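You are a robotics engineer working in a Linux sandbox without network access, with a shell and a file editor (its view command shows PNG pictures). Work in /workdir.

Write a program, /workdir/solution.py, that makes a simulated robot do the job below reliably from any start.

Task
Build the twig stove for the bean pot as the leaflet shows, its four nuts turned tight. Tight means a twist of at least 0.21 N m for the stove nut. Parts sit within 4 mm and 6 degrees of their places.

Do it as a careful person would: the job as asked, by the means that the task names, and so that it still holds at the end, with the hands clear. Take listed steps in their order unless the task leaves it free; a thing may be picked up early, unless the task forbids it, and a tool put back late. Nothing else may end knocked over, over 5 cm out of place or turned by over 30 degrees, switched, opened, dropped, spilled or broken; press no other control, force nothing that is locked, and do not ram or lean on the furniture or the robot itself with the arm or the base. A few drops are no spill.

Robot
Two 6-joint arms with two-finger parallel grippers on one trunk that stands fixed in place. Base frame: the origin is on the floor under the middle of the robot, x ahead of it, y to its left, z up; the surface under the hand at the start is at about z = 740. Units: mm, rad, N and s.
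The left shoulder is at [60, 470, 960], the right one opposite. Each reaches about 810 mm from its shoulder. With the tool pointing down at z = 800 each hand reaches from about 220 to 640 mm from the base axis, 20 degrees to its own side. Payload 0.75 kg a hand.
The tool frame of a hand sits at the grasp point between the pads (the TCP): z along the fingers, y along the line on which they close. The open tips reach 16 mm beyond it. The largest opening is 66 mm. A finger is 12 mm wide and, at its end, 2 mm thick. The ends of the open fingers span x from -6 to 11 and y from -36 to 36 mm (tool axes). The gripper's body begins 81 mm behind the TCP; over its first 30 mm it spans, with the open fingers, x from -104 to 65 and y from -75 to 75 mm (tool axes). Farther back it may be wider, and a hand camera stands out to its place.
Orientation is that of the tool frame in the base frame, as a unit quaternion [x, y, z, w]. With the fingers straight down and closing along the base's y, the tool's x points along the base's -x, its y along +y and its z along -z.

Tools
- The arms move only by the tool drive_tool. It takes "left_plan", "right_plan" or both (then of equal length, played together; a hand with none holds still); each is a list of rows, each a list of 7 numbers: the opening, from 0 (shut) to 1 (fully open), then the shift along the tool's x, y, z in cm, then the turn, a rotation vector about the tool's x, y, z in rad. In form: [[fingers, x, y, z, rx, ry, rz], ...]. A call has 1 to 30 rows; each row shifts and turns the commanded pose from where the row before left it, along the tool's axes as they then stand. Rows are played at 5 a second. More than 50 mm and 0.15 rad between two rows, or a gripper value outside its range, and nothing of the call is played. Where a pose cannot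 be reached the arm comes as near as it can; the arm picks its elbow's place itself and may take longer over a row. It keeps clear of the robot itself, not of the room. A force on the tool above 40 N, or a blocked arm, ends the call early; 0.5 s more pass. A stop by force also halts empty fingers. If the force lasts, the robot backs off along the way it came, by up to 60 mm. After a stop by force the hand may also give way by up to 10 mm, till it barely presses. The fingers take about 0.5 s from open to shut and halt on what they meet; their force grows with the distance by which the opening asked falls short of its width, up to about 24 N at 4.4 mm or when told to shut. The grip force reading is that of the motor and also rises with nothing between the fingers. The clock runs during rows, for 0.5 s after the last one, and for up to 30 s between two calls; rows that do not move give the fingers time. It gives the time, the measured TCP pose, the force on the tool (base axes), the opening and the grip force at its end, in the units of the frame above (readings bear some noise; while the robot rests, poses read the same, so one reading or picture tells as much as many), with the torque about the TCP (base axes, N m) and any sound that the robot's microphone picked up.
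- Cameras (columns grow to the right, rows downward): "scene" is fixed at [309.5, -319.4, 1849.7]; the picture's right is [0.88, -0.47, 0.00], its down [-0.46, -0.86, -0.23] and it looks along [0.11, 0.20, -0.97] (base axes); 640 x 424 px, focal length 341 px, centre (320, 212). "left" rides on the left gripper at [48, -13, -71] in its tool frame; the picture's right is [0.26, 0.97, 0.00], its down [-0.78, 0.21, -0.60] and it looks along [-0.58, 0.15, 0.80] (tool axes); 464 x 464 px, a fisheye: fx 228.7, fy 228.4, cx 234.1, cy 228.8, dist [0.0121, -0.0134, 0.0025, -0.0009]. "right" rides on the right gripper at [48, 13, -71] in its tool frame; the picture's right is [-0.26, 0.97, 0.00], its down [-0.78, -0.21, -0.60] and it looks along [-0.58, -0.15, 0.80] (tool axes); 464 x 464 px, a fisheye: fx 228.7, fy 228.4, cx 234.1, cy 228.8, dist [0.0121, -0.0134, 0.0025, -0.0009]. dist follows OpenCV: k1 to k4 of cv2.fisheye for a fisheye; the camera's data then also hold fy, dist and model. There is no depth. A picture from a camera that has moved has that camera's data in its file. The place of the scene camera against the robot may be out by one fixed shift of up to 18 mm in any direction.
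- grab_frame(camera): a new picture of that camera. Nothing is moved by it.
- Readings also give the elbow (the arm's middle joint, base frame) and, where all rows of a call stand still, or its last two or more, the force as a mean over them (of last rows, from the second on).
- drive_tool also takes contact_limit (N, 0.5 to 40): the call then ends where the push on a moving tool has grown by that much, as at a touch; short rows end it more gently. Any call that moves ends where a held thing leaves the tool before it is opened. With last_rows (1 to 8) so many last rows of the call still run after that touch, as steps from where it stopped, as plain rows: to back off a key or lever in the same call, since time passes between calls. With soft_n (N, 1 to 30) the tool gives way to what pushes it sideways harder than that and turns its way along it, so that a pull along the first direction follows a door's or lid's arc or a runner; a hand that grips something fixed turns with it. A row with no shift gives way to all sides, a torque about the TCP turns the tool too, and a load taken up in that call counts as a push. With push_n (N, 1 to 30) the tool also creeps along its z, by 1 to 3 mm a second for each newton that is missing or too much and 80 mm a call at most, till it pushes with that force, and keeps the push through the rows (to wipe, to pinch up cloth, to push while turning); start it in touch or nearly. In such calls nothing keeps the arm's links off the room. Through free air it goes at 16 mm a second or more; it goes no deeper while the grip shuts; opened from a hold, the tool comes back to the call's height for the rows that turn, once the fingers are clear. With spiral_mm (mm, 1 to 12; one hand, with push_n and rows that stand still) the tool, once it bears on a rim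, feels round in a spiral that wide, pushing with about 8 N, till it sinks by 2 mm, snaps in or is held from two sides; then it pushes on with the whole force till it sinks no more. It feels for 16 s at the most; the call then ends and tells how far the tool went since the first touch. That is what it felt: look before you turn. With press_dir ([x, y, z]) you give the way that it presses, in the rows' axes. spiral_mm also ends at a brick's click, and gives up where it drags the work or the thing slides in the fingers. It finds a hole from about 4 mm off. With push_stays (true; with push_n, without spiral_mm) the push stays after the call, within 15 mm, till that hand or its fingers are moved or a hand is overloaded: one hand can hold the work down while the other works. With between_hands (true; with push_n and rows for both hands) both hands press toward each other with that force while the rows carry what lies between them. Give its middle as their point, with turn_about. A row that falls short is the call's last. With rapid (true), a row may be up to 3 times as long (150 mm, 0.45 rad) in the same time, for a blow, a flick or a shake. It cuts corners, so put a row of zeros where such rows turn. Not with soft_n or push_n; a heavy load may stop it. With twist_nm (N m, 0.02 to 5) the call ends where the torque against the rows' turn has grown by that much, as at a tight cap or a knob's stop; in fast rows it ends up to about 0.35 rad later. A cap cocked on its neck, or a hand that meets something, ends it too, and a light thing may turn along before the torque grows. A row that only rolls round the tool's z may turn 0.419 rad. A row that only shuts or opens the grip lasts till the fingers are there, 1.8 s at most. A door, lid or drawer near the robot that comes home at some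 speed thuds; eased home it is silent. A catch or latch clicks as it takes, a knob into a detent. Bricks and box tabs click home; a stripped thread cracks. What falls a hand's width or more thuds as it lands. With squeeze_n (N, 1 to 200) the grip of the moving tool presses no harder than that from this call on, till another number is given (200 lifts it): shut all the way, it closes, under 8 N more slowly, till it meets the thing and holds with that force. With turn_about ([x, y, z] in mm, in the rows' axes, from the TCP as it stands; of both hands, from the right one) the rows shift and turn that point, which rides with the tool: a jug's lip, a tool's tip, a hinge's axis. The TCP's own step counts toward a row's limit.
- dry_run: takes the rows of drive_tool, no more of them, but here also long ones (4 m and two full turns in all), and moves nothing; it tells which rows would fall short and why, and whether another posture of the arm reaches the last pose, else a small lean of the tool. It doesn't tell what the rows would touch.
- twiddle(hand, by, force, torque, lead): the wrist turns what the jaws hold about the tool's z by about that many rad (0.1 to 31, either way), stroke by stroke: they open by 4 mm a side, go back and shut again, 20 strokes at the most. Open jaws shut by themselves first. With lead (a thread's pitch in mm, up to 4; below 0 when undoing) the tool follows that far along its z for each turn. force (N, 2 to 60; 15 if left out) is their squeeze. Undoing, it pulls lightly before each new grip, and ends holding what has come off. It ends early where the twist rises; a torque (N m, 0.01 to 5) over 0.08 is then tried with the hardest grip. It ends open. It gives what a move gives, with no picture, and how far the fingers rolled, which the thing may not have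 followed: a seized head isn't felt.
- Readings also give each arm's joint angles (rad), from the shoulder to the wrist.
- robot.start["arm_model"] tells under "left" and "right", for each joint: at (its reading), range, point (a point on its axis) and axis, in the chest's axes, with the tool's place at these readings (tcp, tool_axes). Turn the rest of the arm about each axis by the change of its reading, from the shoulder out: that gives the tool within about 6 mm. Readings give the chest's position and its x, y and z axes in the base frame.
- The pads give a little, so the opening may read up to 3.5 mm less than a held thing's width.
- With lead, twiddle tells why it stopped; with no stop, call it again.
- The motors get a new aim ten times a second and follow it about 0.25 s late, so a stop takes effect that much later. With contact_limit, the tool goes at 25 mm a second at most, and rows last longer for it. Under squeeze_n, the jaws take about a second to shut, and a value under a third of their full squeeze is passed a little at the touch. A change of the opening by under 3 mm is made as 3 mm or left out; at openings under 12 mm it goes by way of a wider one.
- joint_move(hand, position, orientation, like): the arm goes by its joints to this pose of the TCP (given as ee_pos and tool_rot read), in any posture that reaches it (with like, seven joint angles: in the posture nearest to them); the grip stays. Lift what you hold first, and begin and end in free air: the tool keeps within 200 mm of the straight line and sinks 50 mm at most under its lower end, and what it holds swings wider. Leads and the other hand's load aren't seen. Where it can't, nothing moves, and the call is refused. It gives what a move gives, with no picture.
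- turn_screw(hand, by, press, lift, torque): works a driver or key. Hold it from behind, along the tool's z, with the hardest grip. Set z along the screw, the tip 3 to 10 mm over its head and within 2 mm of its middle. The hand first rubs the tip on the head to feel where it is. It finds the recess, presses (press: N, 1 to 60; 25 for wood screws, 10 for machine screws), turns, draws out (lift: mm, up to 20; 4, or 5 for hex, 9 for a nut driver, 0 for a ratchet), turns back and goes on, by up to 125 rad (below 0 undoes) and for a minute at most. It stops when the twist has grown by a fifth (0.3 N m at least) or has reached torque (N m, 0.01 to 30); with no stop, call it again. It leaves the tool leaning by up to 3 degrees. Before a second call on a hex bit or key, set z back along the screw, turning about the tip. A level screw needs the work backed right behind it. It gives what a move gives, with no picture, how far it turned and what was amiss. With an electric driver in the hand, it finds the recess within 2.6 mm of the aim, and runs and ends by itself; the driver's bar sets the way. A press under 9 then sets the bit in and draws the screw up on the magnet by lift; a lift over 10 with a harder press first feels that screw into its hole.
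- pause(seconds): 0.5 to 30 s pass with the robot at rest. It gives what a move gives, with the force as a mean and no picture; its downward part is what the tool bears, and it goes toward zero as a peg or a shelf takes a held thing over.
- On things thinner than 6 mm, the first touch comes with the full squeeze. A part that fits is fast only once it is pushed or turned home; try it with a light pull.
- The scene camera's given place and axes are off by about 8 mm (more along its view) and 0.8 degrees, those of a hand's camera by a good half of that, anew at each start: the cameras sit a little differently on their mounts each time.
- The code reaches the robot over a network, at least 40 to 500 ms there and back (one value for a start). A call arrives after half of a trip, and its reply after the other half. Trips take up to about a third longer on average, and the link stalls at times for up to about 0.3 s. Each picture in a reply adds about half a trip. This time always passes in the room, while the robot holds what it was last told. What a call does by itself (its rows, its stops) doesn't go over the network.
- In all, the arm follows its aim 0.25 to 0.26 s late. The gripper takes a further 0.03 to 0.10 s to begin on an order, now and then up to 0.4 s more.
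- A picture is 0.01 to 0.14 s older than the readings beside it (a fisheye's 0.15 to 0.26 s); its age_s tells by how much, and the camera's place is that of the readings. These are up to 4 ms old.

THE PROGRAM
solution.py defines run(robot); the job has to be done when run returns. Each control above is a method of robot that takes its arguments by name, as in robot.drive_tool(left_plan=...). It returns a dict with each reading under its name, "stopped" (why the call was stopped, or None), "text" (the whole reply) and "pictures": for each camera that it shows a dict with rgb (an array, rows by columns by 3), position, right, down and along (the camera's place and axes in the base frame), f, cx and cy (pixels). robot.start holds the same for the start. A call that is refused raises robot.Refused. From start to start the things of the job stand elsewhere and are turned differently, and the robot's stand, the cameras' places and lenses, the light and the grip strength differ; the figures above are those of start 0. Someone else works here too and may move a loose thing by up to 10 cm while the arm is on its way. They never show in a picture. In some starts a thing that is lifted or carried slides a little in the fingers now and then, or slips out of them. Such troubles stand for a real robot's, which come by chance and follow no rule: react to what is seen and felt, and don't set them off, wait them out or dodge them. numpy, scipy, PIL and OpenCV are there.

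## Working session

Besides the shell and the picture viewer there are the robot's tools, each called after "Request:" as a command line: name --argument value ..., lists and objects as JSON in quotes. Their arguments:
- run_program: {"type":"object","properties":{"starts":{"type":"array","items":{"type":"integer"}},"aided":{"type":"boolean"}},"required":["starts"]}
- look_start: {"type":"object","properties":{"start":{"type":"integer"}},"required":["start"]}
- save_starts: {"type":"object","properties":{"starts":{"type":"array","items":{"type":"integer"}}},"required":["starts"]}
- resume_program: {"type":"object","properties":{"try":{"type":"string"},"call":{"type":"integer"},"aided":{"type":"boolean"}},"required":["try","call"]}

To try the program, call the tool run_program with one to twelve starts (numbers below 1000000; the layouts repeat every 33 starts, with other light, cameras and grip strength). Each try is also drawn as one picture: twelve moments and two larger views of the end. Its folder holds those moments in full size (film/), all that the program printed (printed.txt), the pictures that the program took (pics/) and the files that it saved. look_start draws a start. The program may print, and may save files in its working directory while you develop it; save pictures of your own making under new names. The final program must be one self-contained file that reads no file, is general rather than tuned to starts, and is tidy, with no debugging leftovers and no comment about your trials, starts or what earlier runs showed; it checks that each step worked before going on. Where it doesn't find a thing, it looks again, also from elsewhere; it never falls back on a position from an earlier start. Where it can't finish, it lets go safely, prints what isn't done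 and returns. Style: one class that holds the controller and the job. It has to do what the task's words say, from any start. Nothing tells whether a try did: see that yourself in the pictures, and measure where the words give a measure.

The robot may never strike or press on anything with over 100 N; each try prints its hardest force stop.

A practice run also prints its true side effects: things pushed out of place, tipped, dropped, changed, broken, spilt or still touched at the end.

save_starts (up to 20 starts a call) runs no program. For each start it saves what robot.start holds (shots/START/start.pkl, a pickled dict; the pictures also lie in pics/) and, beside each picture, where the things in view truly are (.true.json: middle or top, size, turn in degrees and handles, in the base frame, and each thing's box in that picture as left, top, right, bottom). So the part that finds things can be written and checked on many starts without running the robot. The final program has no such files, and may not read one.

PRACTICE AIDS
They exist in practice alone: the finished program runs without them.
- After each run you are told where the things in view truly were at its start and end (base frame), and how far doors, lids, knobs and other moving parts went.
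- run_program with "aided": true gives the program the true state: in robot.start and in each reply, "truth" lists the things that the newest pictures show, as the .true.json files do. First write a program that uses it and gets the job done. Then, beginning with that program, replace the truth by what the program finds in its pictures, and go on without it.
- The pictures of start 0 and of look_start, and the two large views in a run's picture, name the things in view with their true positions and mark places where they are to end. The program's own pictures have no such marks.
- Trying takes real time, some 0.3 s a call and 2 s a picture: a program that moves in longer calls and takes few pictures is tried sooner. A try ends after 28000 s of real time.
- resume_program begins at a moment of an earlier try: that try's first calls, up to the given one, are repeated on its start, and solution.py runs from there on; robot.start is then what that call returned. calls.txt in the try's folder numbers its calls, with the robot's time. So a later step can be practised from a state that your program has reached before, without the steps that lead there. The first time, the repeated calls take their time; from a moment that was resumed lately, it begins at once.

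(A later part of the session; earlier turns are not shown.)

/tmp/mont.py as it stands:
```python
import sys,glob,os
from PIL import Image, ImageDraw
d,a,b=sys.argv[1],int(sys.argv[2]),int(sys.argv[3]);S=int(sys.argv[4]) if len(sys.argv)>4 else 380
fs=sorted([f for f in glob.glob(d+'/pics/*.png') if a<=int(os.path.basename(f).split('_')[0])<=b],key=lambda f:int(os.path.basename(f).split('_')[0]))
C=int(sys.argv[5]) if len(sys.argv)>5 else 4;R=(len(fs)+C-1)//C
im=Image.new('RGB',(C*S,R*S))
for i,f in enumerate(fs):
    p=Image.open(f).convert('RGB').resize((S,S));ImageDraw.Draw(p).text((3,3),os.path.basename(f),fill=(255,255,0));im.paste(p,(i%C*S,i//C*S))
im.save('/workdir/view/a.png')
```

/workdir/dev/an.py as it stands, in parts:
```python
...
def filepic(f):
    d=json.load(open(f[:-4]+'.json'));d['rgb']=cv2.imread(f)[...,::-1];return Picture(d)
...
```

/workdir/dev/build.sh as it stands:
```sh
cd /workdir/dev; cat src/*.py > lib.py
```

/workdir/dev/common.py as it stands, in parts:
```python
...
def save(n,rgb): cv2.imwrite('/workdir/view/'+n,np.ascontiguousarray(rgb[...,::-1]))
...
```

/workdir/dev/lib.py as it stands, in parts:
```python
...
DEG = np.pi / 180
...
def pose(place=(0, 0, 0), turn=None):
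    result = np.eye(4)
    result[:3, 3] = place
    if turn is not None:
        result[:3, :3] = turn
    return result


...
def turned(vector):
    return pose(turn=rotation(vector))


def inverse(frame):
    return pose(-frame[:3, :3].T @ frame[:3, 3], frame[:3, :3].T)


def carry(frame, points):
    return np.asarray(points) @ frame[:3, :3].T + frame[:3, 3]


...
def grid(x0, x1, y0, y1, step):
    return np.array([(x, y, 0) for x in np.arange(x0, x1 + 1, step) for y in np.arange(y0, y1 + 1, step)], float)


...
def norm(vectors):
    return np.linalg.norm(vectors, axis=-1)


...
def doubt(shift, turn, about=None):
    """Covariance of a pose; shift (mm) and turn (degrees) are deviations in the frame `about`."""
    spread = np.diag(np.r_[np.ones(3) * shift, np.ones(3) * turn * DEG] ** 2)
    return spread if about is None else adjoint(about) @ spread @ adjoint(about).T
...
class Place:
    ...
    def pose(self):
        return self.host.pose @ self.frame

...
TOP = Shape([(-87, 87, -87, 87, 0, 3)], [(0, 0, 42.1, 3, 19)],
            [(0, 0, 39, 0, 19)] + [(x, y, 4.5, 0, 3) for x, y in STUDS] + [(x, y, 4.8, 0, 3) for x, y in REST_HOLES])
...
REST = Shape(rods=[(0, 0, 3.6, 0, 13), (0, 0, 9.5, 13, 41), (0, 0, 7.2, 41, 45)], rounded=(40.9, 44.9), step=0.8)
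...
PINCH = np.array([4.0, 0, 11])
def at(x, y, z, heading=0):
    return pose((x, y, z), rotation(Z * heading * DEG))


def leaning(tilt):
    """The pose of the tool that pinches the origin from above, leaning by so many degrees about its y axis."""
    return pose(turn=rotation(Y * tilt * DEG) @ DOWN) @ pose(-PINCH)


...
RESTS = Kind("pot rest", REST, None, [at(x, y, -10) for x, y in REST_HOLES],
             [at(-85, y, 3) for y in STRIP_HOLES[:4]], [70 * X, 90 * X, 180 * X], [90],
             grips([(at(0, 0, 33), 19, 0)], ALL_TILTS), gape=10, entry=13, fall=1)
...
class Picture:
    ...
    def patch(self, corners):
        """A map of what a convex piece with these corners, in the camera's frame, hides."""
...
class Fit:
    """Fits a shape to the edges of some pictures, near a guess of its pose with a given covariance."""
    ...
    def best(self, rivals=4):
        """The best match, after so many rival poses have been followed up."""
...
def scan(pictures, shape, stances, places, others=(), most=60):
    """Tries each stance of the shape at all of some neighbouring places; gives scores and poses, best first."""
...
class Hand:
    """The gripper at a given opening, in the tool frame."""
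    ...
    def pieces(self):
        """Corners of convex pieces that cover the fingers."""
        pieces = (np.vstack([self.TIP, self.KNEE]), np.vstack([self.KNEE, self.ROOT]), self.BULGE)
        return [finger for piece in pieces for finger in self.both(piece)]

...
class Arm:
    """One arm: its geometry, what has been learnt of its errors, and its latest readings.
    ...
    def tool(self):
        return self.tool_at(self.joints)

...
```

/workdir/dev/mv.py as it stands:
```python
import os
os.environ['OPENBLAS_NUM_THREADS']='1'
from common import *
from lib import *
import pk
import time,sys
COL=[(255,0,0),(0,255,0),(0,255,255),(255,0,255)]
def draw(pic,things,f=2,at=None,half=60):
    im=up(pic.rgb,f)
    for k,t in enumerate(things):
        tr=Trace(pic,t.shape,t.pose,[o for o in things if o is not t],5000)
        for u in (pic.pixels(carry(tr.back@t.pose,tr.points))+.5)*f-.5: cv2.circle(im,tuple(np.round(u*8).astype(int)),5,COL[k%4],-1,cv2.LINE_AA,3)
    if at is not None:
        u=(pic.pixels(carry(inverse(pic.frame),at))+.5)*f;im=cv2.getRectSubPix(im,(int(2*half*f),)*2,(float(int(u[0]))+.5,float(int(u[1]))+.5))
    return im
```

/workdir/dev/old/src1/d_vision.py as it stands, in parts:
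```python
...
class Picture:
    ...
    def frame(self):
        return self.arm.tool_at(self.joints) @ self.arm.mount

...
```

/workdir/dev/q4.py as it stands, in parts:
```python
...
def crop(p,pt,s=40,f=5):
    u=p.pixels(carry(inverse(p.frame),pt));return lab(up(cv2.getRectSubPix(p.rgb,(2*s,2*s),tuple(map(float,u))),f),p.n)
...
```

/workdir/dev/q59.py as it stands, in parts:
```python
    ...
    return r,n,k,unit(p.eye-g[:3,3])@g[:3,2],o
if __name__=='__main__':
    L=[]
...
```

View /workdir/view/a.png

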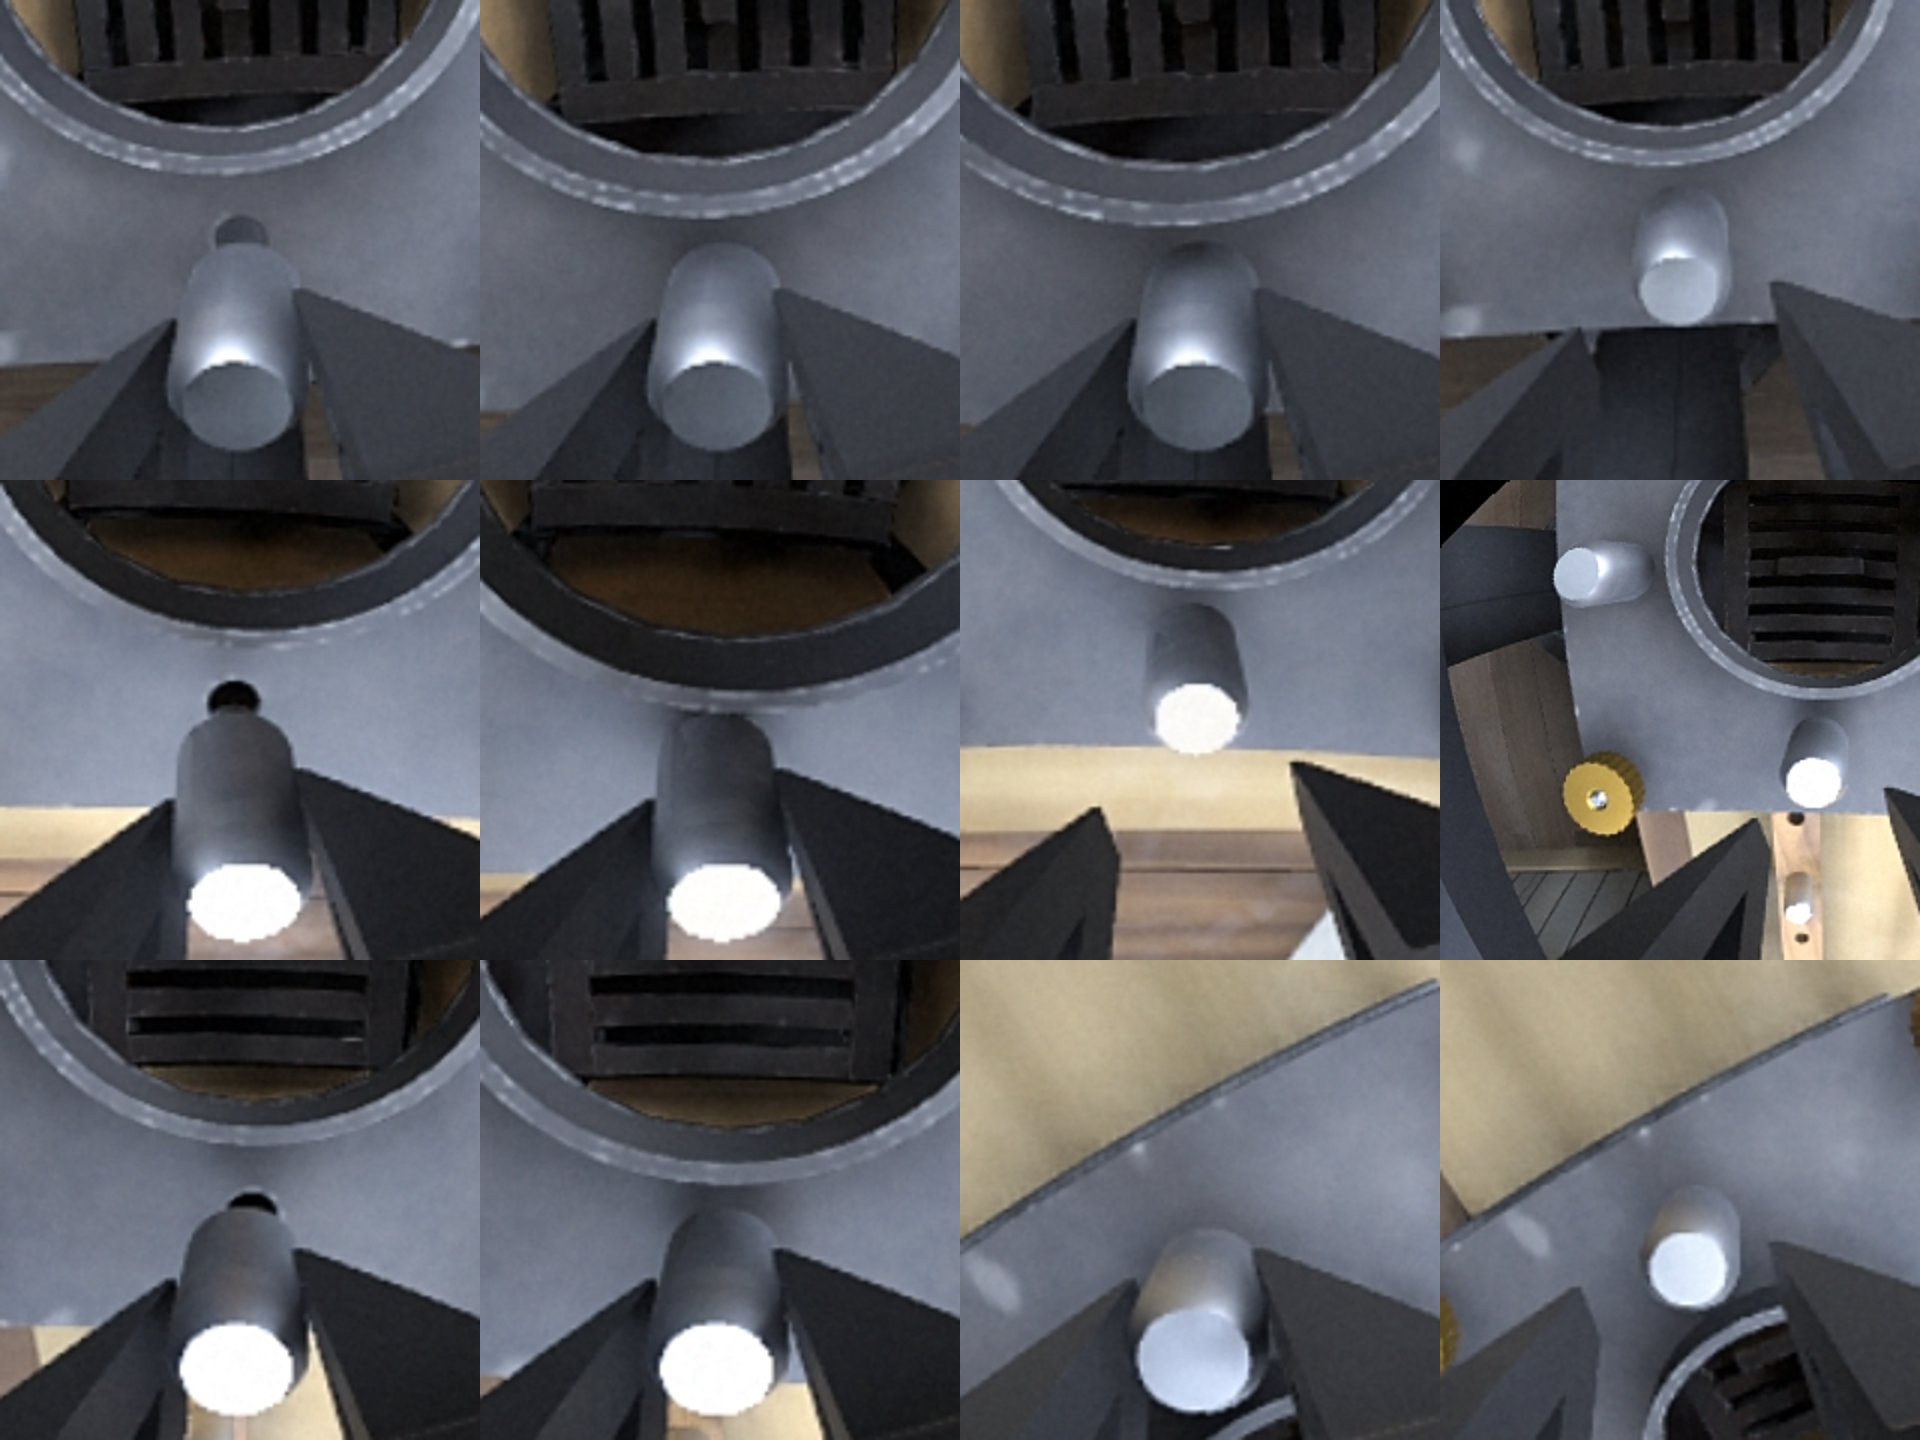

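```bash
cd /workdir/dev; cat an.py; cat src/d_vision.py | sed -n 1,260p
```

```text
"""offline analysis of Dev runs"""
from mv import *
def rdir(run): return glob.glob(f'/workdir/runs/{run:03d}_*' if isinstance(run,int) else f'/workdir/runs/{run[0]:03d}_start{run[1]}')[0]
def lookn(run): return [int(f[-8:-4]) for f in sorted(glob.glob(rdir(run)+'/looks/*.pkl'))]
def look(run,n,arms=None):
    d=pickle.load(open(rdir(run)+'/looks/%04d.pkl'%n,'rb'));p=Picture(d['data']);a=Arm(d['side']);a.errors=d['errors'];a.mount=d['mount'];a.joints=d['joints'];a.width=d['width']
    if arms: b=arms[d['side']=='right'];a.errors=b.errors;a.mount=b.mount
    p.arm=a;p.joints=d['joints'];p.frame=a.tool@a.mount;p.n=n;p.truth=d['truth']
    for piece in Hand(d['width']).pieces(): p.clear&=~p.patch(carry(inverse(a.mount),piece))
    return p
def stream(path):
    f=open(path,'rb');o=[]
    try:
        while 1: o.append(pickle.load(f))
    except Exception: return o
def ck(run,n=None):
    fs=sorted(glob.glob(rdir(run)+'/ck_*.pkl'),key=lambda f:int(f.split('_')[-1][:-4]))
    return pickle.load(open(fs[-1] if n is None else fs[0] if n==0 else rdir(run)+'/ck_%d.pkl'%n,'rb'))
def lab(im,t):
    im=np.ascontiguousarray(im).copy();cv2.putText(im,str(t),(4,18),0,.6,(255,255,0),2);return im
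def surveys():
    o={}
    for d in sorted(glob.glob('/workdir/runs/*/ck_*.pkl')):
        r,s=d.split('/')[-2].split('_start')
        if 19<=int(r)<=23: o[int(s)]=(int(r),int(s))
    return [o[k] for k in sorted(o)]
def filepic(f):
    d=json.load(open(f[:-4]+'.json'));d['rgb']=cv2.imread(f)[...,::-1];return Picture(d)
def survey(r,pics=True):
    c=ck(r);b=StoveBuilder.__new__(StoveBuilder);b.step=None;b.setbacks=0;b.__dict__.update(c);b.note=b.say=lambda *a:None
    for t,s in zip(b.fixtures,(TABLE_TOP,STAND,BOARD,BASE,LEAFLET,WALL_AND_SILL)): t.shape=s
    aside=min(b.board.pose[1,3],-18)
    if len(b.fixtures)<6: b.fixtures.append(Thing(WALL_AND_SILL,pose(Y*aside)))
    for a in b.arms: a.__dict__.update({**Arm(a.side).__dict__,**{k:v for k,v in a.__dict__.items() if k!='home'}})
    b.right.elbow_room=20-aside
    return b,[look(r,n,b.arms) for n in lookn(r)] if pics else None
def truths(r):
    seen={}
    for n,k,kw,rep in stream(rdir(r)+'/replies.pkl'):
        for t in rep.get('truth') or []:
            if not any(u['name']==t['name'] and norm(np.subtract(u['centre'],t['centre']))<6 for u in seen.values()): seen[len(seen)]=t
    return list(seen.values())
def state(run,n=None):
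    b=StoveBuilder.__new__(StoveBuilder);b.__dict__.update(ck(run,n));b.note=b.say=lambda *a:None;b.mark=lambda *a:None
    return b
# ---------------------------------------------------------------------------------- pictures

class Picture:
    """A camera's picture and its edges; `frame` is the pose of the camera."""

    DIRECTIONS = 8
    CONTRAST = 0.025
    PINHOLE = (1 / 3, 2 / 15, 17 / 315, 62 / 2835)

    def __init__(self, data):
        rgb = np.asarray(data["rgb"], np.float32)
        self.rgb = np.asarray(data["rgb"], np.uint8) #DEV
        axes = np.array([data["right"], data["down"], data["along"]]).T
        self.frame = pose(data["position"], Rotation.from_matrix(axes).as_matrix())
        self.focal = np.array([data["f"], data.get("fy", data["f"])], np.float32)
        self.centre = np.array([data["cx"], data["cy"]], np.float32)
        self.bend = np.float32([*data.get("dist", self.PINHOLE)[::-1], 1])
        rows, columns = np.indices(rgb.shape[:2])
        self.clear = np.hypot(columns - self.centre[0], rows - self.centre[1]) < 1.065 * self.focal[0]
        self.clear[[0, 1, -2, -1]] = self.clear[:, [0, 1, -2, -1]] = False
        self.shade = cv2.GaussianBlur(np.log(rgb + 60), (0, 0), 0.6)
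        self.arm = self.joints = None

    @property
    def eye(self):
        return self.frame[:3, 3]

    def patch(self, corners):
        """A map of what a convex piece with these corners, in the camera's frame, hides."""
        depth = unit(corners.mean(0))
        flat = corners / (corners @ depth)[:, None]
        rim = flat[cv2.convexHull(np.float32(np.cross(flat, depth)[:, :2]), returnPoints=False)[:, 0]]
        rim = np.linspace(rim, np.roll(rim, -1, 0), 6, endpoint=False, axis=1).reshape(-1, 3)
        border = [np.round(self.pixels(rim)).astype(np.int32)]
        hidden = cv2.fillPoly(np.zeros(self.clear.shape, np.uint8), border, 1)
        return cv2.polylines(hidden, border, True, 1, 5) > 0

    def pixels(self, points):
        """Where points of the camera's frame show."""
        aside = np.sqrt(points[..., 0] ** 2 + points[..., 1] ** 2 + 1e-12)
        angle = np.arctan2(aside, points[..., 2])
        scale = angle * np.polyval(self.bend, np.minimum(angle, 1.4) ** 2) / aside
        return points[..., :2] * scale[..., None] * self.focal + self.centre

    def cells(self, pixels):
        rows, columns = self.clear.shape
        return (np.clip(pixels[..., 1] + 0.5, 0, rows - 1).astype(int),
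                np.clip(pixels[..., 0] + 0.5, 0, columns - 1).astype(int))

    def shows(self, points, things=()):
        """Which points of the base frame are in view."""
        shown = self.clear[self.cells(self.pixels(carry(inverse(self.frame), points)))]
        shown[shown] = ~screened(points[shown], self.eye, things)
        return shown

    def _worth(self, strength):
        return strength ** 2 / (strength ** 2 + self.CONTRAST ** 2)

    @cached_property
    def edge_nearness(self):
        """For each direction, a map that is high on edges that face that way and fades off them."""
        across = cv2.Sobel(self.shade, -1, 1, 0, scale=1 / 8)
        down = cv2.Sobel(self.shade, -1, 0, 1, scale=1 / 8)
        mean = np.full((1, 3), 1 / 3)
        xx, yy, xy = (cv2.transform(a * b, mean) for a, b in ((across, across), (down, down), (across, down)))
        strength, facing = np.sqrt(xx + yy), np.arctan2(2 * xy, xx - yy) / 2
        rows, columns = np.indices(strength.shape, np.float32)
        dx, dy = np.cos(facing), np.sin(facing)
        beside = np.maximum(cv2.remap(strength, columns + dx, rows + dy, cv2.INTER_LINEAR),
                            cv2.remap(strength, columns - dx, rows - dy, cv2.INTER_LINEAR))
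        crest = (strength >= beside) & self.clear
        worth, facing = self._worth(strength[crest]), facing[crest]
        kernels = [cv2.getStructuringElement(kind, (3, 3)) for kind in (cv2.MORPH_CROSS, cv2.MORPH_RECT)]
        maps = np.zeros((self.DIRECTIONS, *strength.shape), np.float32)
        for index, layer in enumerate(maps):
            layer[crest] = worth * np.cos(facing - index * np.pi / self.DIRECTIONS) ** 8
            for kernel in kernels * 3:
                np.maximum(layer, 0.72 * cv2.dilate(layer, kernel), out=layer)
        maps[:, ~self.clear] = 0.2
        return maps

    def explained(self, things, width):
        """For each direction, a map of the strips along those edges of the things that face that way."""
        maps = np.zeros((self.DIRECTIONS, *self.clear.shape), np.uint8)
        for thing in things:
            others = [other for other in things if other is not thing]
            maps[Trace(self, thing.shape, thing.pose, others, 3000).cells] = 1
        maps |= np.roll(maps, 1, 0) | np.roll(maps, -1, 0)
        return np.array([cv2.dilate(layer, np.ones((width, width))) for layer in maps], bool)

    def enclosure(self, known):
        """A map that is high inside small closed outlines, other than those of the known things."""
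        narrow, long = [], []
        for index, layer in enumerate(np.maximum(self.edge_nearness - 0.3, 0) / 0.7 * ~self.explained(known, 7)):
            way, sides = rotation(Z * index * np.pi / self.DIRECTIONS)[:2, 0], []
            for reach in (15, -15, 26, -26):
                ends = np.round(26 + np.outer([2 * np.sign(reach), reach], way)).astype(int).tolist()
                sides.append(cv2.dilate(layer, cv2.line(np.zeros((53, 53), np.uint8), *ends, 1)).clip(0))
            narrow.append(np.sqrt(sides[0] * sides[1]))
            long.append((sides[2] + sides[3]) / 2)
        return np.sqrt(cv2.GaussianBlur(np.max(narrow * np.roll(long, self.DIRECTIONS // 2, 0), 0), (0, 0), 1.5))

    def painted(self, kind, known):
        """A map: 1 on this kind's paint, but for that of known parts; -1 off it, where nothing known may hide it."""
        like, tall = np.zeros((2, *self.clear.shape), bool)
        for thing in known:
            corners = carry(inverse(self.frame) @ thing.pose, list(itertools.product(*thing.shape.bounds.T)))
            if (thing.kind or thing.shape is BASE) and (corners @ corners.mean(0)).min() > 0:
                tall |= self.patch(corners)
                like |= self.patch(corners) & (thing.kind is kind)
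        tints = np.array(PAINTS[kind])
        return np.where((self.shade @ tints.T).min(2) > 1, 1.0 - like, tall - 1.0) * self.clear

    @cached_property
    def brass(self):
        """A map that is high where the picture is yellower than wood."""
        yellow = self.shade[..., 1] - self.shade[..., 2]
        return np.clip((yellow - np.percentile(yellow[self.clear], 85)) / 0.08 - 0.3, 0, 1)

    def pallor(self, frame):
        """From 0 to 1, how much a twig bar at this pose would lack the colour of brass."""
        cells = self.cells(self.pixels(carry(inverse(self.frame) @ frame, BAR_CORE)))
        return max(1 - 2 * self.brass[cells].mean(), 0)

    def gleam(self, frame):
        """From 0 to 1, how much bluer a pot rest at this pose would show than the wood on either side of it."""
        core = carry(frame, np.outer(range(16, 40, 3), Z))
        lines = core + np.array([-15, 15, 0])[:, None, None] * unit(np.cross(frame[:3, 2], self.eye - core[4]))
        left, right, middle = self.shade[self.cells(self.pixels(carry(inverse(self.frame), lines)))] @ (-1, 0, 1)
        return np.clip(np.median(middle - np.maximum(left, right)) / 0.12, 0, 1)

    def vents(self, frame, things):
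        """A list with one number: how plainly a sheet at this pose has its vents. Empty if they would not show."""
        row = np.outer(VENT_PITCH / 2 * np.arange(-7, 8), X) + VENT_HEIGHT * Z
        shown, sight = self.shows(carry(frame, row[1::2]), things), self.eye - carry(frame, row[7])
        if shown.sum() < 3 or abs(unit(sight) @ frame[:3, 1]) < norm(sight) / 900:
            return []
        rows = (grid(-3, 3, -4, 4, 1) @ np.array([X, Z, Y]))[:, None] + row
        shades = self.shade[self.cells(self.pixels(carry(inverse(self.frame) @ frame, rows)))]
        left, vent, right = shades[:, :-1:2], shades[:, 1::2], shades[:, 2::2]
        return [np.median((norm(vent - (left + right) / 2) - norm(left - right))[:, shown], 1).max()]

    def edges_across(self, pixels, normals, reach):
        """Offsets and worth of the edges that cross each normal within so many pixels."""
        offsets = np.arange(-reach - 1, reach + 1.1, 0.5)
        line = pixels[:, None] + offsets[:, None] * normals[:, None]
        aside = (normals[:, ::-1] * [1.2, -1.2])[:, None]
        left, middle, right = (cv2.remap(self.shade, (line + side * aside).astype(np.float32), None, cv2.INTER_CUBIC)
                               for side in (-1, 0, 1))
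        profile = (left + middle + right) / 3
        strength = norm(profile[:, 2:] - profile[:, :-2]) / 3 ** 0.5
        skew = norm(right - left)[:, 2:-2] / 3 ** 0.5 / 2.4
        before, peak, after = strength[:, :-2], strength[:, 1:-1], strength[:, 2:]
        crest = (peak > before) & (peak >= after) & (skew < 0.7 * peak) & self.clear[self.cells(line[:, 2:-2])]
        worth = self._worth(peak) * crest * (peak / (strength.max(1, keepdims=True) + 1e-9)) ** 0.3
        places = offsets[2:-2] + crest * 0.25 * (after - before) / np.maximum(2 * peak - before - after, 1e-9)
        best = np.argsort(-worth, axis=1)[:, :3]
        return np.take_along_axis(places, best, 1), np.take_along_axis(worth, best, 1)


class Trace:
    """Evenly spread points of as much of a shape's outline as a picture can show."""

    def __init__(self, picture, shape, frame, others, most):
        self.picture, self.back = picture, inverse(picture.frame)
        eye, seen = carry(inverse(frame), picture.eye), self.back @ frame
        points, runs = shape.outline(eye)
        pixels = picture.pixels(carry(seen, points))
        strokes = picture.pixels(carry(seen, points + runs)) - pixels
        lengths = norm(strokes) * picture.clear[picture.cells(pixels)]
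        spacing = max(2.0, lengths.sum() / most)
        chosen = np.diff(np.floor(np.cumsum(np.minimum(lengths, spacing)) / spacing), prepend=0) > 0
        chosen[chosen] = ~shape.hides(points[chosen], eye)
        chosen[chosen] = ~screened(carry(frame, points[chosen]), picture.eye, others)
        self.points, self.runs = points[chosen], runs[chosen]
        self.length = np.maximum(lengths[chosen], spacing).sum()
        facing = np.arctan2(-strokes[chosen, 0], strokes[chosen, 1]) / np.pi
        self.facing = np.round(facing * picture.DIRECTIONS).astype(int) % picture.DIRECTIONS
        self.cells = (self.facing, *picture.cells(pixels[chosen]))

    def __len__(self):
        return len(self.points)

    def nearness(self, frames):
        """For each of some poses near the trace's own, how near its points lie to edges, summed up."""
        pixels = self.picture.pixels(carry_all(np.float32(self.back @ frames), np.float32(self.points)))
        return self.picture.edge_nearness[(self.facing, *self.picture.cells(pixels))].sum(1)

    def project(self, frame):
        """Pixels and normals of the points, and how the pixels move with the pose."""
        frame = self.back @ frame
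        seen = carry(frame, self.points)
        pixels = self.picture.pixels(seen)
        slope = np.stack([self.picture.pixels(seen + 0.01 * axis) - pixels for axis in frame[:3, :3].T], -1) * 100
        along = unit(np.einsum("nij,nj->ni", slope, self.runs))
        return pixels, along[:, ::-1] * [1, -1], np.concatenate([slope, np.cross(self.points[:, None], slope)], 2)

    def edges(self, frame, reach):
        """How the points move across the outline with the pose, and the edges that lie that way.

        At a short reach, an edge counts only for the line of the outline that it is nearest to.
        """
        pixels, normals, motion = self.project(frame)
        motion = np.einsum("ni,nij->nj", normals, motion)
        places, worth = self.picture.edges_across(pixels, normals, reach)
        if reach <= 3:
            pixels, normals = np.float32(pixels), np.float32(normals)
            tangents = normals[:, ::-1] * np.float32([1, -1])
            across, along = (ways @ pixels.T - (ways * pixels).sum(1, keepdims=True) for ways in (normals, tangents))
            across *= (np.abs(along) < 0.6 * self.length / len(self)) & (np.abs(normals @ normals.T) > 0.9)
            worth *= places < 0.6 * np.where(across > 0.8, across, np.inf).min(1, keepdims=True)
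            worth *= places > 0.6 * np.where(across < -0.8, across, -np.inf).max(1, keepdims=True)
        return motion, places, worth


class Match:
    """A shape's pose as fitted to pictures.

    `share` is how much of its visible outline lies on their edges, `length` that outline's length
    in pixels, `information` what the pictures alone tell of the pose, and `surprise` how far the
    pose is from the one expected, in squared deviations. `demerit` is for a wrong colour. The edges
    of a lying pot rest are faint, as it mirrors the ground, so its gleam adds to its share.
    """

    def __init__(self, frame, share=0.0, length=0.0, information=np.zeros((6, 6)), surprise=0.0):
        self.pose, self.share, self.length = frame, share, length
        self.information, self.surprise, self.demerit = information, surprise, 0.0

    @property
    def merit(self):
        return self.share - self.demerit - 0.002 * self.surprise * (1 + self.surprise / 8)


class Fit:
    """Fits a shape to the edges of some pictures, near a guess of its pose with a given covariance."""

    def __init__(self, pictures, shape, guess, spread, others=()):
        self.pictures, self.shape, self.others = pictures, shape, others
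        self.guess, self.spread, self.firmness = guess, spread, np.linalg.inv(spread)

    def _traces(self, frame, most):
        most = max(100, most / max(1, len(self.pictures)))
        traces = (Trace(picture, self.shape, frame, self.others, most) for picture in self.pictures)
        return [trace for trace in traces if len(trace) >= 10]

    def _search(self, traces, count):
        """Promising poses, by annealed random search."""
        random, total = np.random.default_rng(0), sum(map(len, traces))
        root = np.linalg.cholesky(self.spread)
        scaled = np.vstack([trace.project(self.guess)[2] for trace in traces]).reshape(-1, 6) @ root
        sizes, ways = np.linalg.eigh(scaled.T @ scaled / total)
        sizes, root = np.sqrt(np.maximum(sizes, 1e-9)), root @ ways

        def frames(draws):
            changes = draws @ root.T
            return self.guess @ poses(changes[:, :3], Rotation.from_rotvec(changes[:, 3:]).as_matrix())

        def scores(draws):
            tried = frames(draws)
            return sum(trace.nearness(tried) for trace in traces) / total - 0.002 * (draws ** 2).sum(1)
```

```bash
cd /workdir; for s in 215; do python /tmp/mont.py /workdir/runs/073_start$s 930 1163 250 8; done
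```

```text
(no output)
```

View /workdir/view/a.png

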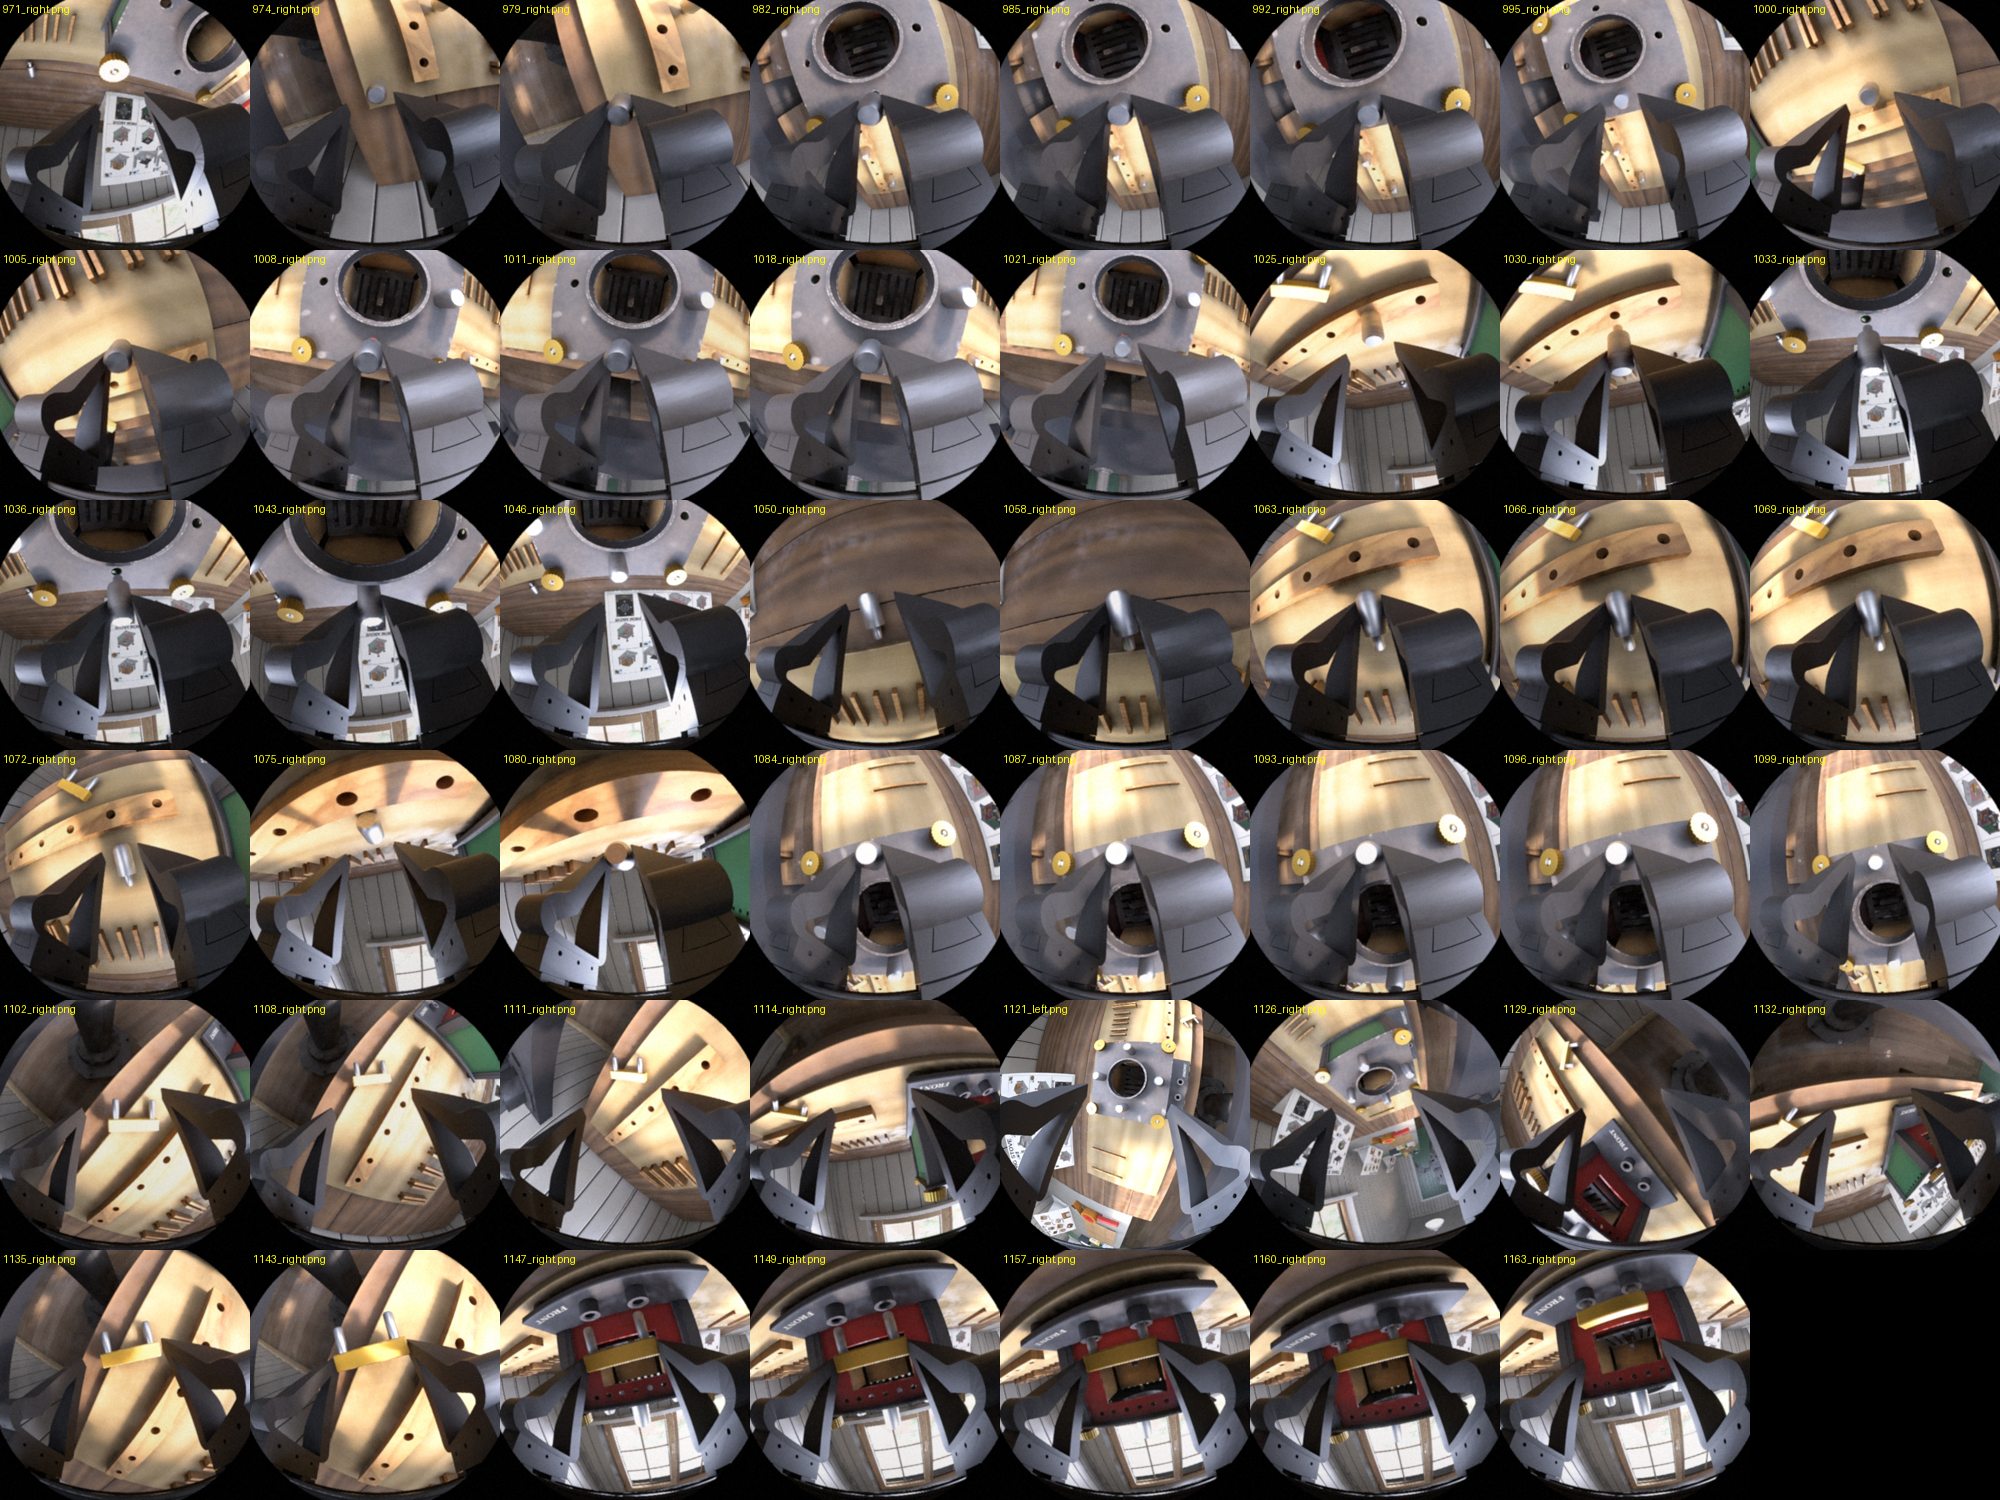

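```bash
cd /workdir; python - <<'E'
from PIL import Image
import glob
ns=[1005,1008,1011,1018,1021,1121,1126,1163]
im=Image.new('RGB',(4*480,2*480))
for i,n in enumerate(ns):
    p=Image.open(glob.glob(f'runs/073_start215/pics/{n}_*.png')[0])
    p=p.crop((162,120,292,250)) if n<1100 else p.crop((150,70,320,240)) if n<1160 else p.crop((130,200,330,400))
    im.paste(p.resize((480,480),Image.BICUBIC),(i%4*480,i//4*480))
im.save('view/a.png')
E
```

```text
(no output)
```

View /workdir/view/a.png

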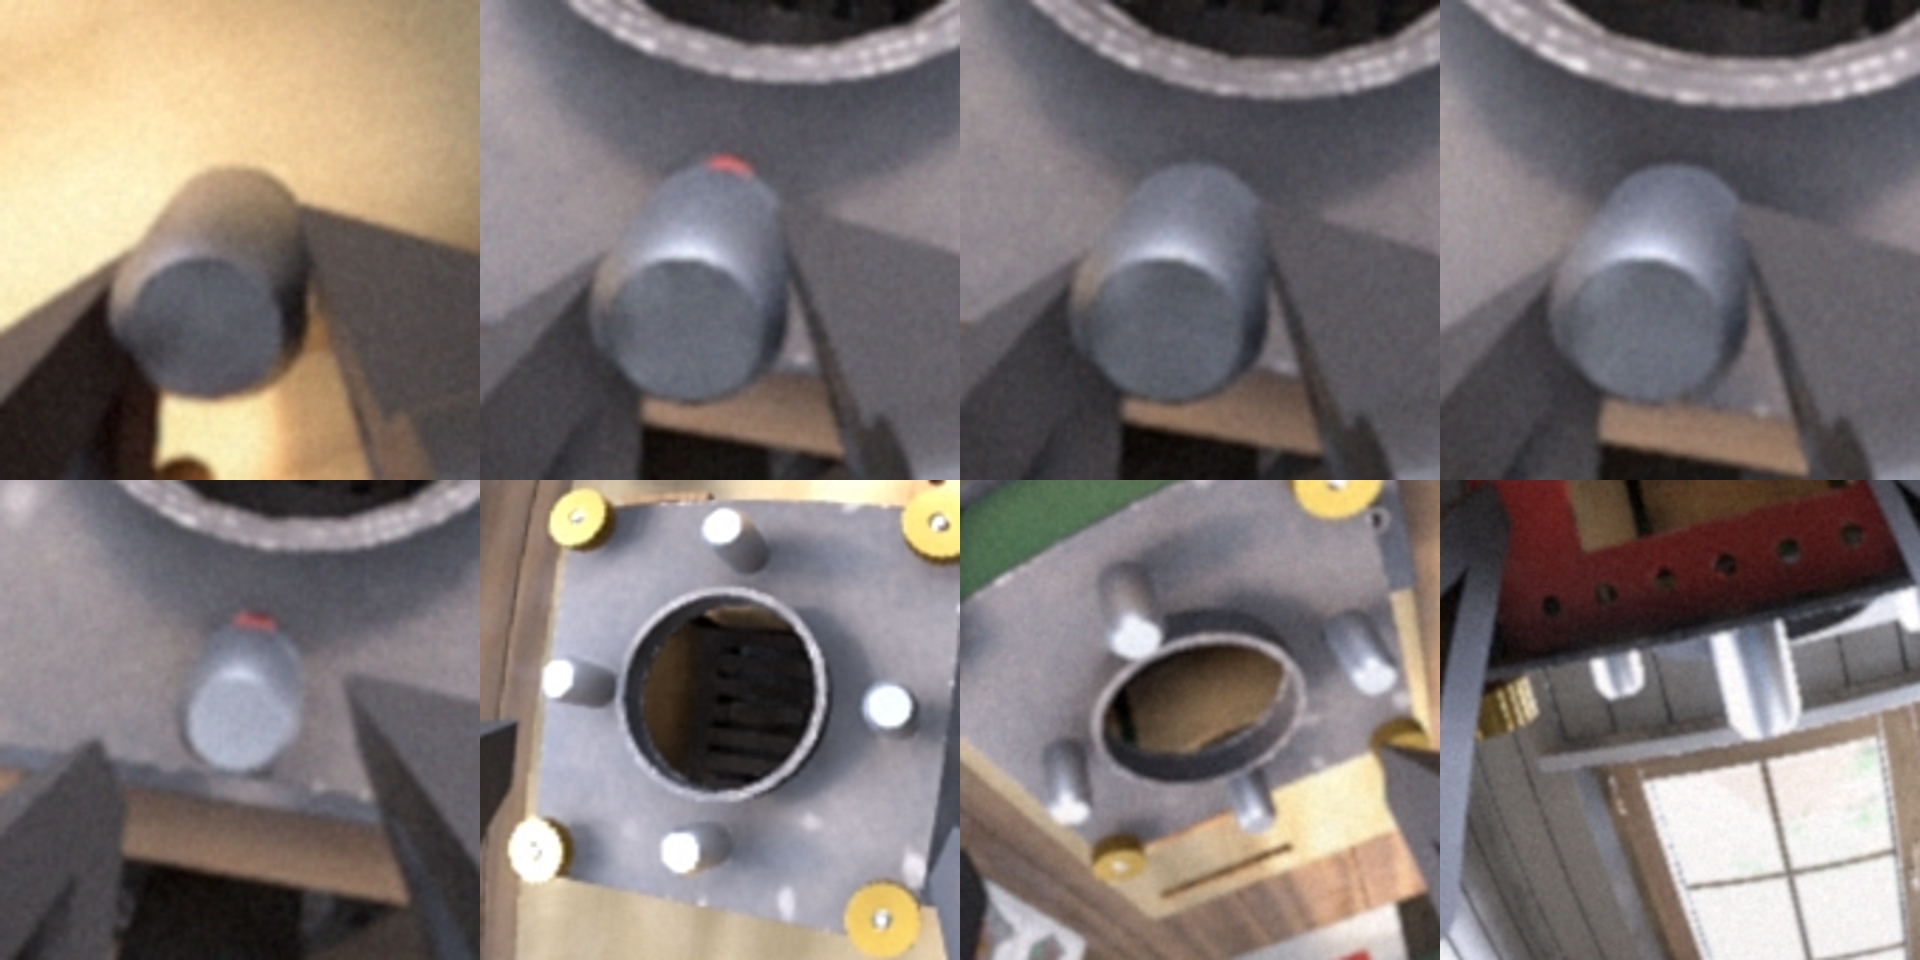

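```bash
cd /workdir/dev; sh build.sh >/dev/null 2>&1; cat > rq.py <<'E'
from an import *
def mount(run,side):
    p=filepic(f'{run}/pics/000_{side}.png');a=Arm(side);nominal=None
    fr=p.frame.copy();p.frame=pose()
    m=Fit([p],Hand(66.),inverse(a.mount),doubt(4.5,.3,a.mount)).best(8)
    return inverse(m.pose)
def pic(run,n,width,mounts):
    f=glob.glob(f'{run}/pics/{n}_*.png')[0];side=f.split('_')[-1][:-4];p=filepic(f);p.side=side
    for piece in Hand(width).pieces(): p.clear&=~p.patch(carry(inverse(mounts[side]),piece))
    p.tool=p.frame@inverse(mounts[side]);return p
def findtop(p,guess=None):
    c=carry(p.tool,PINCH)
    if guess is None:
        g=scan([p],TOP,[turned(Z*a*DEG) for a in range(-44,45,4)],np.r_[c[:2],872]+grid(-80,80,-80,80,4),most=150)[:4]
        gs=[x for _,x in g]
    else: gs=[guess]
    ms=[]
    for x in gs:
        eye=pose(carry(inverse(x),p.eye))
        m=Fit([p],TOP,x,doubt(6,2.5,eye),[]).best(6)
        m=Fit([p],TOP,m.pose,doubt(3,1,eye),[]).best(3);ms.append(m)
    return max(ms,key=lambda m:m.share)
def inhand(p,top=None):
    out=[]
    for tilt in range(-50,51,10):
        g=p.tool@inverse(at(0,0,33)@leaning(tilt))
        m=Fit([p],REST,g,doubt((2.5,.4,2.5),(.7,5,.7),at(0,0,33)),[]).best()
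        out.append(m)
    out.sort(key=lambda m:-m.share)
    return out
def tilt(p,m):
    h=inverse(p.tool)@m.pose
    return np.arctan2(h[0,2],-h[2,2])/DEG
if __name__=='__main__':
  for run,seqs in (('/workdir/runs/073_start215',[(1005,1008,1011,1018,1021),(1030,1033,1036,1043,1046)]),('/workdir/runs/073_start216',[(797,802,805,812,816,819),(828,831,833,840,843),(853,856,859,866,869)])):
    mounts={s:mount(run,s) for s in ('left','right')}
    for seq in seqs:
        g=None
        for n in seq[::-1]:
            p=pic(run,n,29 if n==seq[-1] else 18,mounts)
            top=findtop(p,g) if n!=seq[0] else None
            if top: g=top.pose
            if n==seq[-1]:
                for s in RESTS.seats:
                    if norm(carry(top.pose@s,33*Z)-carry(p.tool,PINCH))<60:
                        seat=s
                        m=Fit([p],REST,top.pose@s,doubt((4,4,.5),.5),[]).best(6)
                        print(n,'top',round(top.share,2),'seat',s[:2,3],'off',(inverse(top.pose@s)@m.pose)[:3,3].round(1),round(m.share,2),int(m.length))
            else:
                ms=inhand(p)
                print('  ',n,top and round(top.share,2),[(round(m.share,2),round(tilt(p,m)),top and (inverse(top.pose@seat)@m.pose)[:3,3].round(1).tolist()) for m in ms[:3]])
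E
time python rq.py
```

```text
1021 top 0.56 seat [-61.   0.] off [-5.8 -0.6  0. ] 0.55 144
   1018 0.59 [(np.float64(0.82), 9, [-0.4, -0.1, 3.0]), (np.float64(0.82), 9, [-0.4, -0.1, 2.8]), (np.float64(0.81), 9, [-0.3, -0.1, 3.0])]
   1011 0.59 [(np.float64(0.76), 10, [1.2, 0.4, 24.5]), (np.float64(0.76), 10, [1.2, 0.4, 24.6]), (np.float64(0.76), 10, [1.2, 0.4, 24.4])]
   1008 0.58 [(np.float64(0.67), 10, [-1.5, -0.1, 22.8]), (np.float64(0.66), 8, [-0.9, -0.1, 19.3]), (np.float64(0.66), 10, [-1.5, -0.1, 22.9])]
   1005 None [(np.float64(0.8), 10, None), (np.float64(0.8), 10, None), (np.float64(0.8), 10, None)]
1046 top 0.59 seat [61.  0.] off [ 0.  -0.5  0.3] 0.7 198
   1043 0.55 [(np.float64(0.64), -27, [2.1, -0.4, 0.9]), (np.float64(0.63), -27, [2.1, -0.4, 0.9]), (np.float64(0.63), -27, [2.1, -0.3, 0.9])]
   1036 0.6 [(np.float64(0.71), -29, [-0.9, 0.0, 22.6]), (np.float64(0.7), -29, [-1.0, 0.0, 22.6]), (np.float64(0.7), -28, [-1.0, 0.0, 22.7])]
   1033 0.6 [(np.float64(0.76), -29, [0.5, 0.7, 24.2]), (np.float64(0.76), -29, [0.5, 0.7, 24.2]), (np.float64(0.75), -29, [0.5, 0.7, 24.2])]
   1030 None [(np.float64(0.87), -29, None), (np.float64(0.87), -29, None), (np.float64(0.87), -29, None)]
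819 top 0.76 seat [-61.   0.] off [ 0.2 -0.5  0.2] 0.69 160
   816 0.74 [(np.float64(0.8), -2, [0.1, -0.2, -0.2]), (np.float64(0.8), -2, [0.1, -0.2, -0.2]), (np.float64(0.8), -2, [0.1, -0.2, -0.3])]
   812 0.72 [(np.float64(0.91), -1, [0.4, 0.2, 4.7]), (np.float64(0.9), -1, [0.4, 0.3, 4.7]), (np.float64(0.9), -1, [0.3, 0.2, 4.7])]
   805 0.73 [(np.float64(0.82), -1, [-1.4, -0.9, 19.6]), (np.float64(0.81), -1, [-1.4, -0.9, 19.5]), (np.float64(0.81), -1, [-1.4, -0.9, 19.6])]
   802 0.74 [(np.float64(0.76), -1, [1.0, -0.9, 25.9]), (np.float64(0.74), -1, [1.0, -0.9, 25.9]), (np.float64(0.74), -1, [1.0, -1.0, 25.9])]
   797 None [(np.float64(0.93), -1, None), (np.float64(0.93), -1, None), (np.float64(0.93), -1, None)]
843 top 0.72 seat [  0. -61.] off [-0.6 -0.1  0.8] 0.81 156
   840 0.69 [(np.float64(0.89), 1, [-0.4, 0.4, 1.9]), (np.float64(0.89), 1, [-0.4, 0.4, 2.0]), (np.float64(0.88), 1, [-0.4, 0.4, 2.0])]
   833 0.69 [(np.float64(0.92), 1, [-1.1, 0.1, 19.7]), (np.float64(0.91), 1, [-1.1, 0.1, 19.6]), (np.float64(0.9), 1, [-1.1, 0.1, 19.7])]
   831 0.69 [(np.float64(0.9), 1, [1.5, -0.9, 26.8]), (np.float64(0.9), 1, [1.5, -0.9, 26.7]), (np.float64(0.89), 1, [1.5, -0.8, 26.8])]
   828 None [(np.float64(0.58), 0, None), (np.float64(0.58), 0, None), (np.float64(0.58), 0, None)]
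869 top 0.7 seat [61.  0.] off [-0.5 -0.8 -0. ] 0.84 168
   866 0.63 [(np.float64(0.8), -10, [-0.7, -0.4, 0.7]), (np.float64(0.8), -10, [-0.7, -0.4, 0.7]), (np.float64(0.79), -10, [-0.7, -0.4, 0.7])]
   859 0.65 [(np.float64(0.87), -10, [-0.9, -0.5, 21.6]), (np.float64(0.86), -10, [-0.9, -0.5, 21.6]), (np.float64(0.86), -10, [-0.9, -0.5, 21.7])]
   856 0.66 [(np.float64(0.89), -10, [1.8, -1.8, 27.1]), (np.float64(0.89), -9, [1.8, -1.8, 27.1]), (np.float64(0.89), -9, [1.8, -1.8, 27.1])]
   853 None [(np.float64(0.78), -10, None), (np.float64(0.78), -10, None), (np.float64(0.78), -10, None)]
real	0m9.768s
user	0m9.016s
sys	0m0.276s
```

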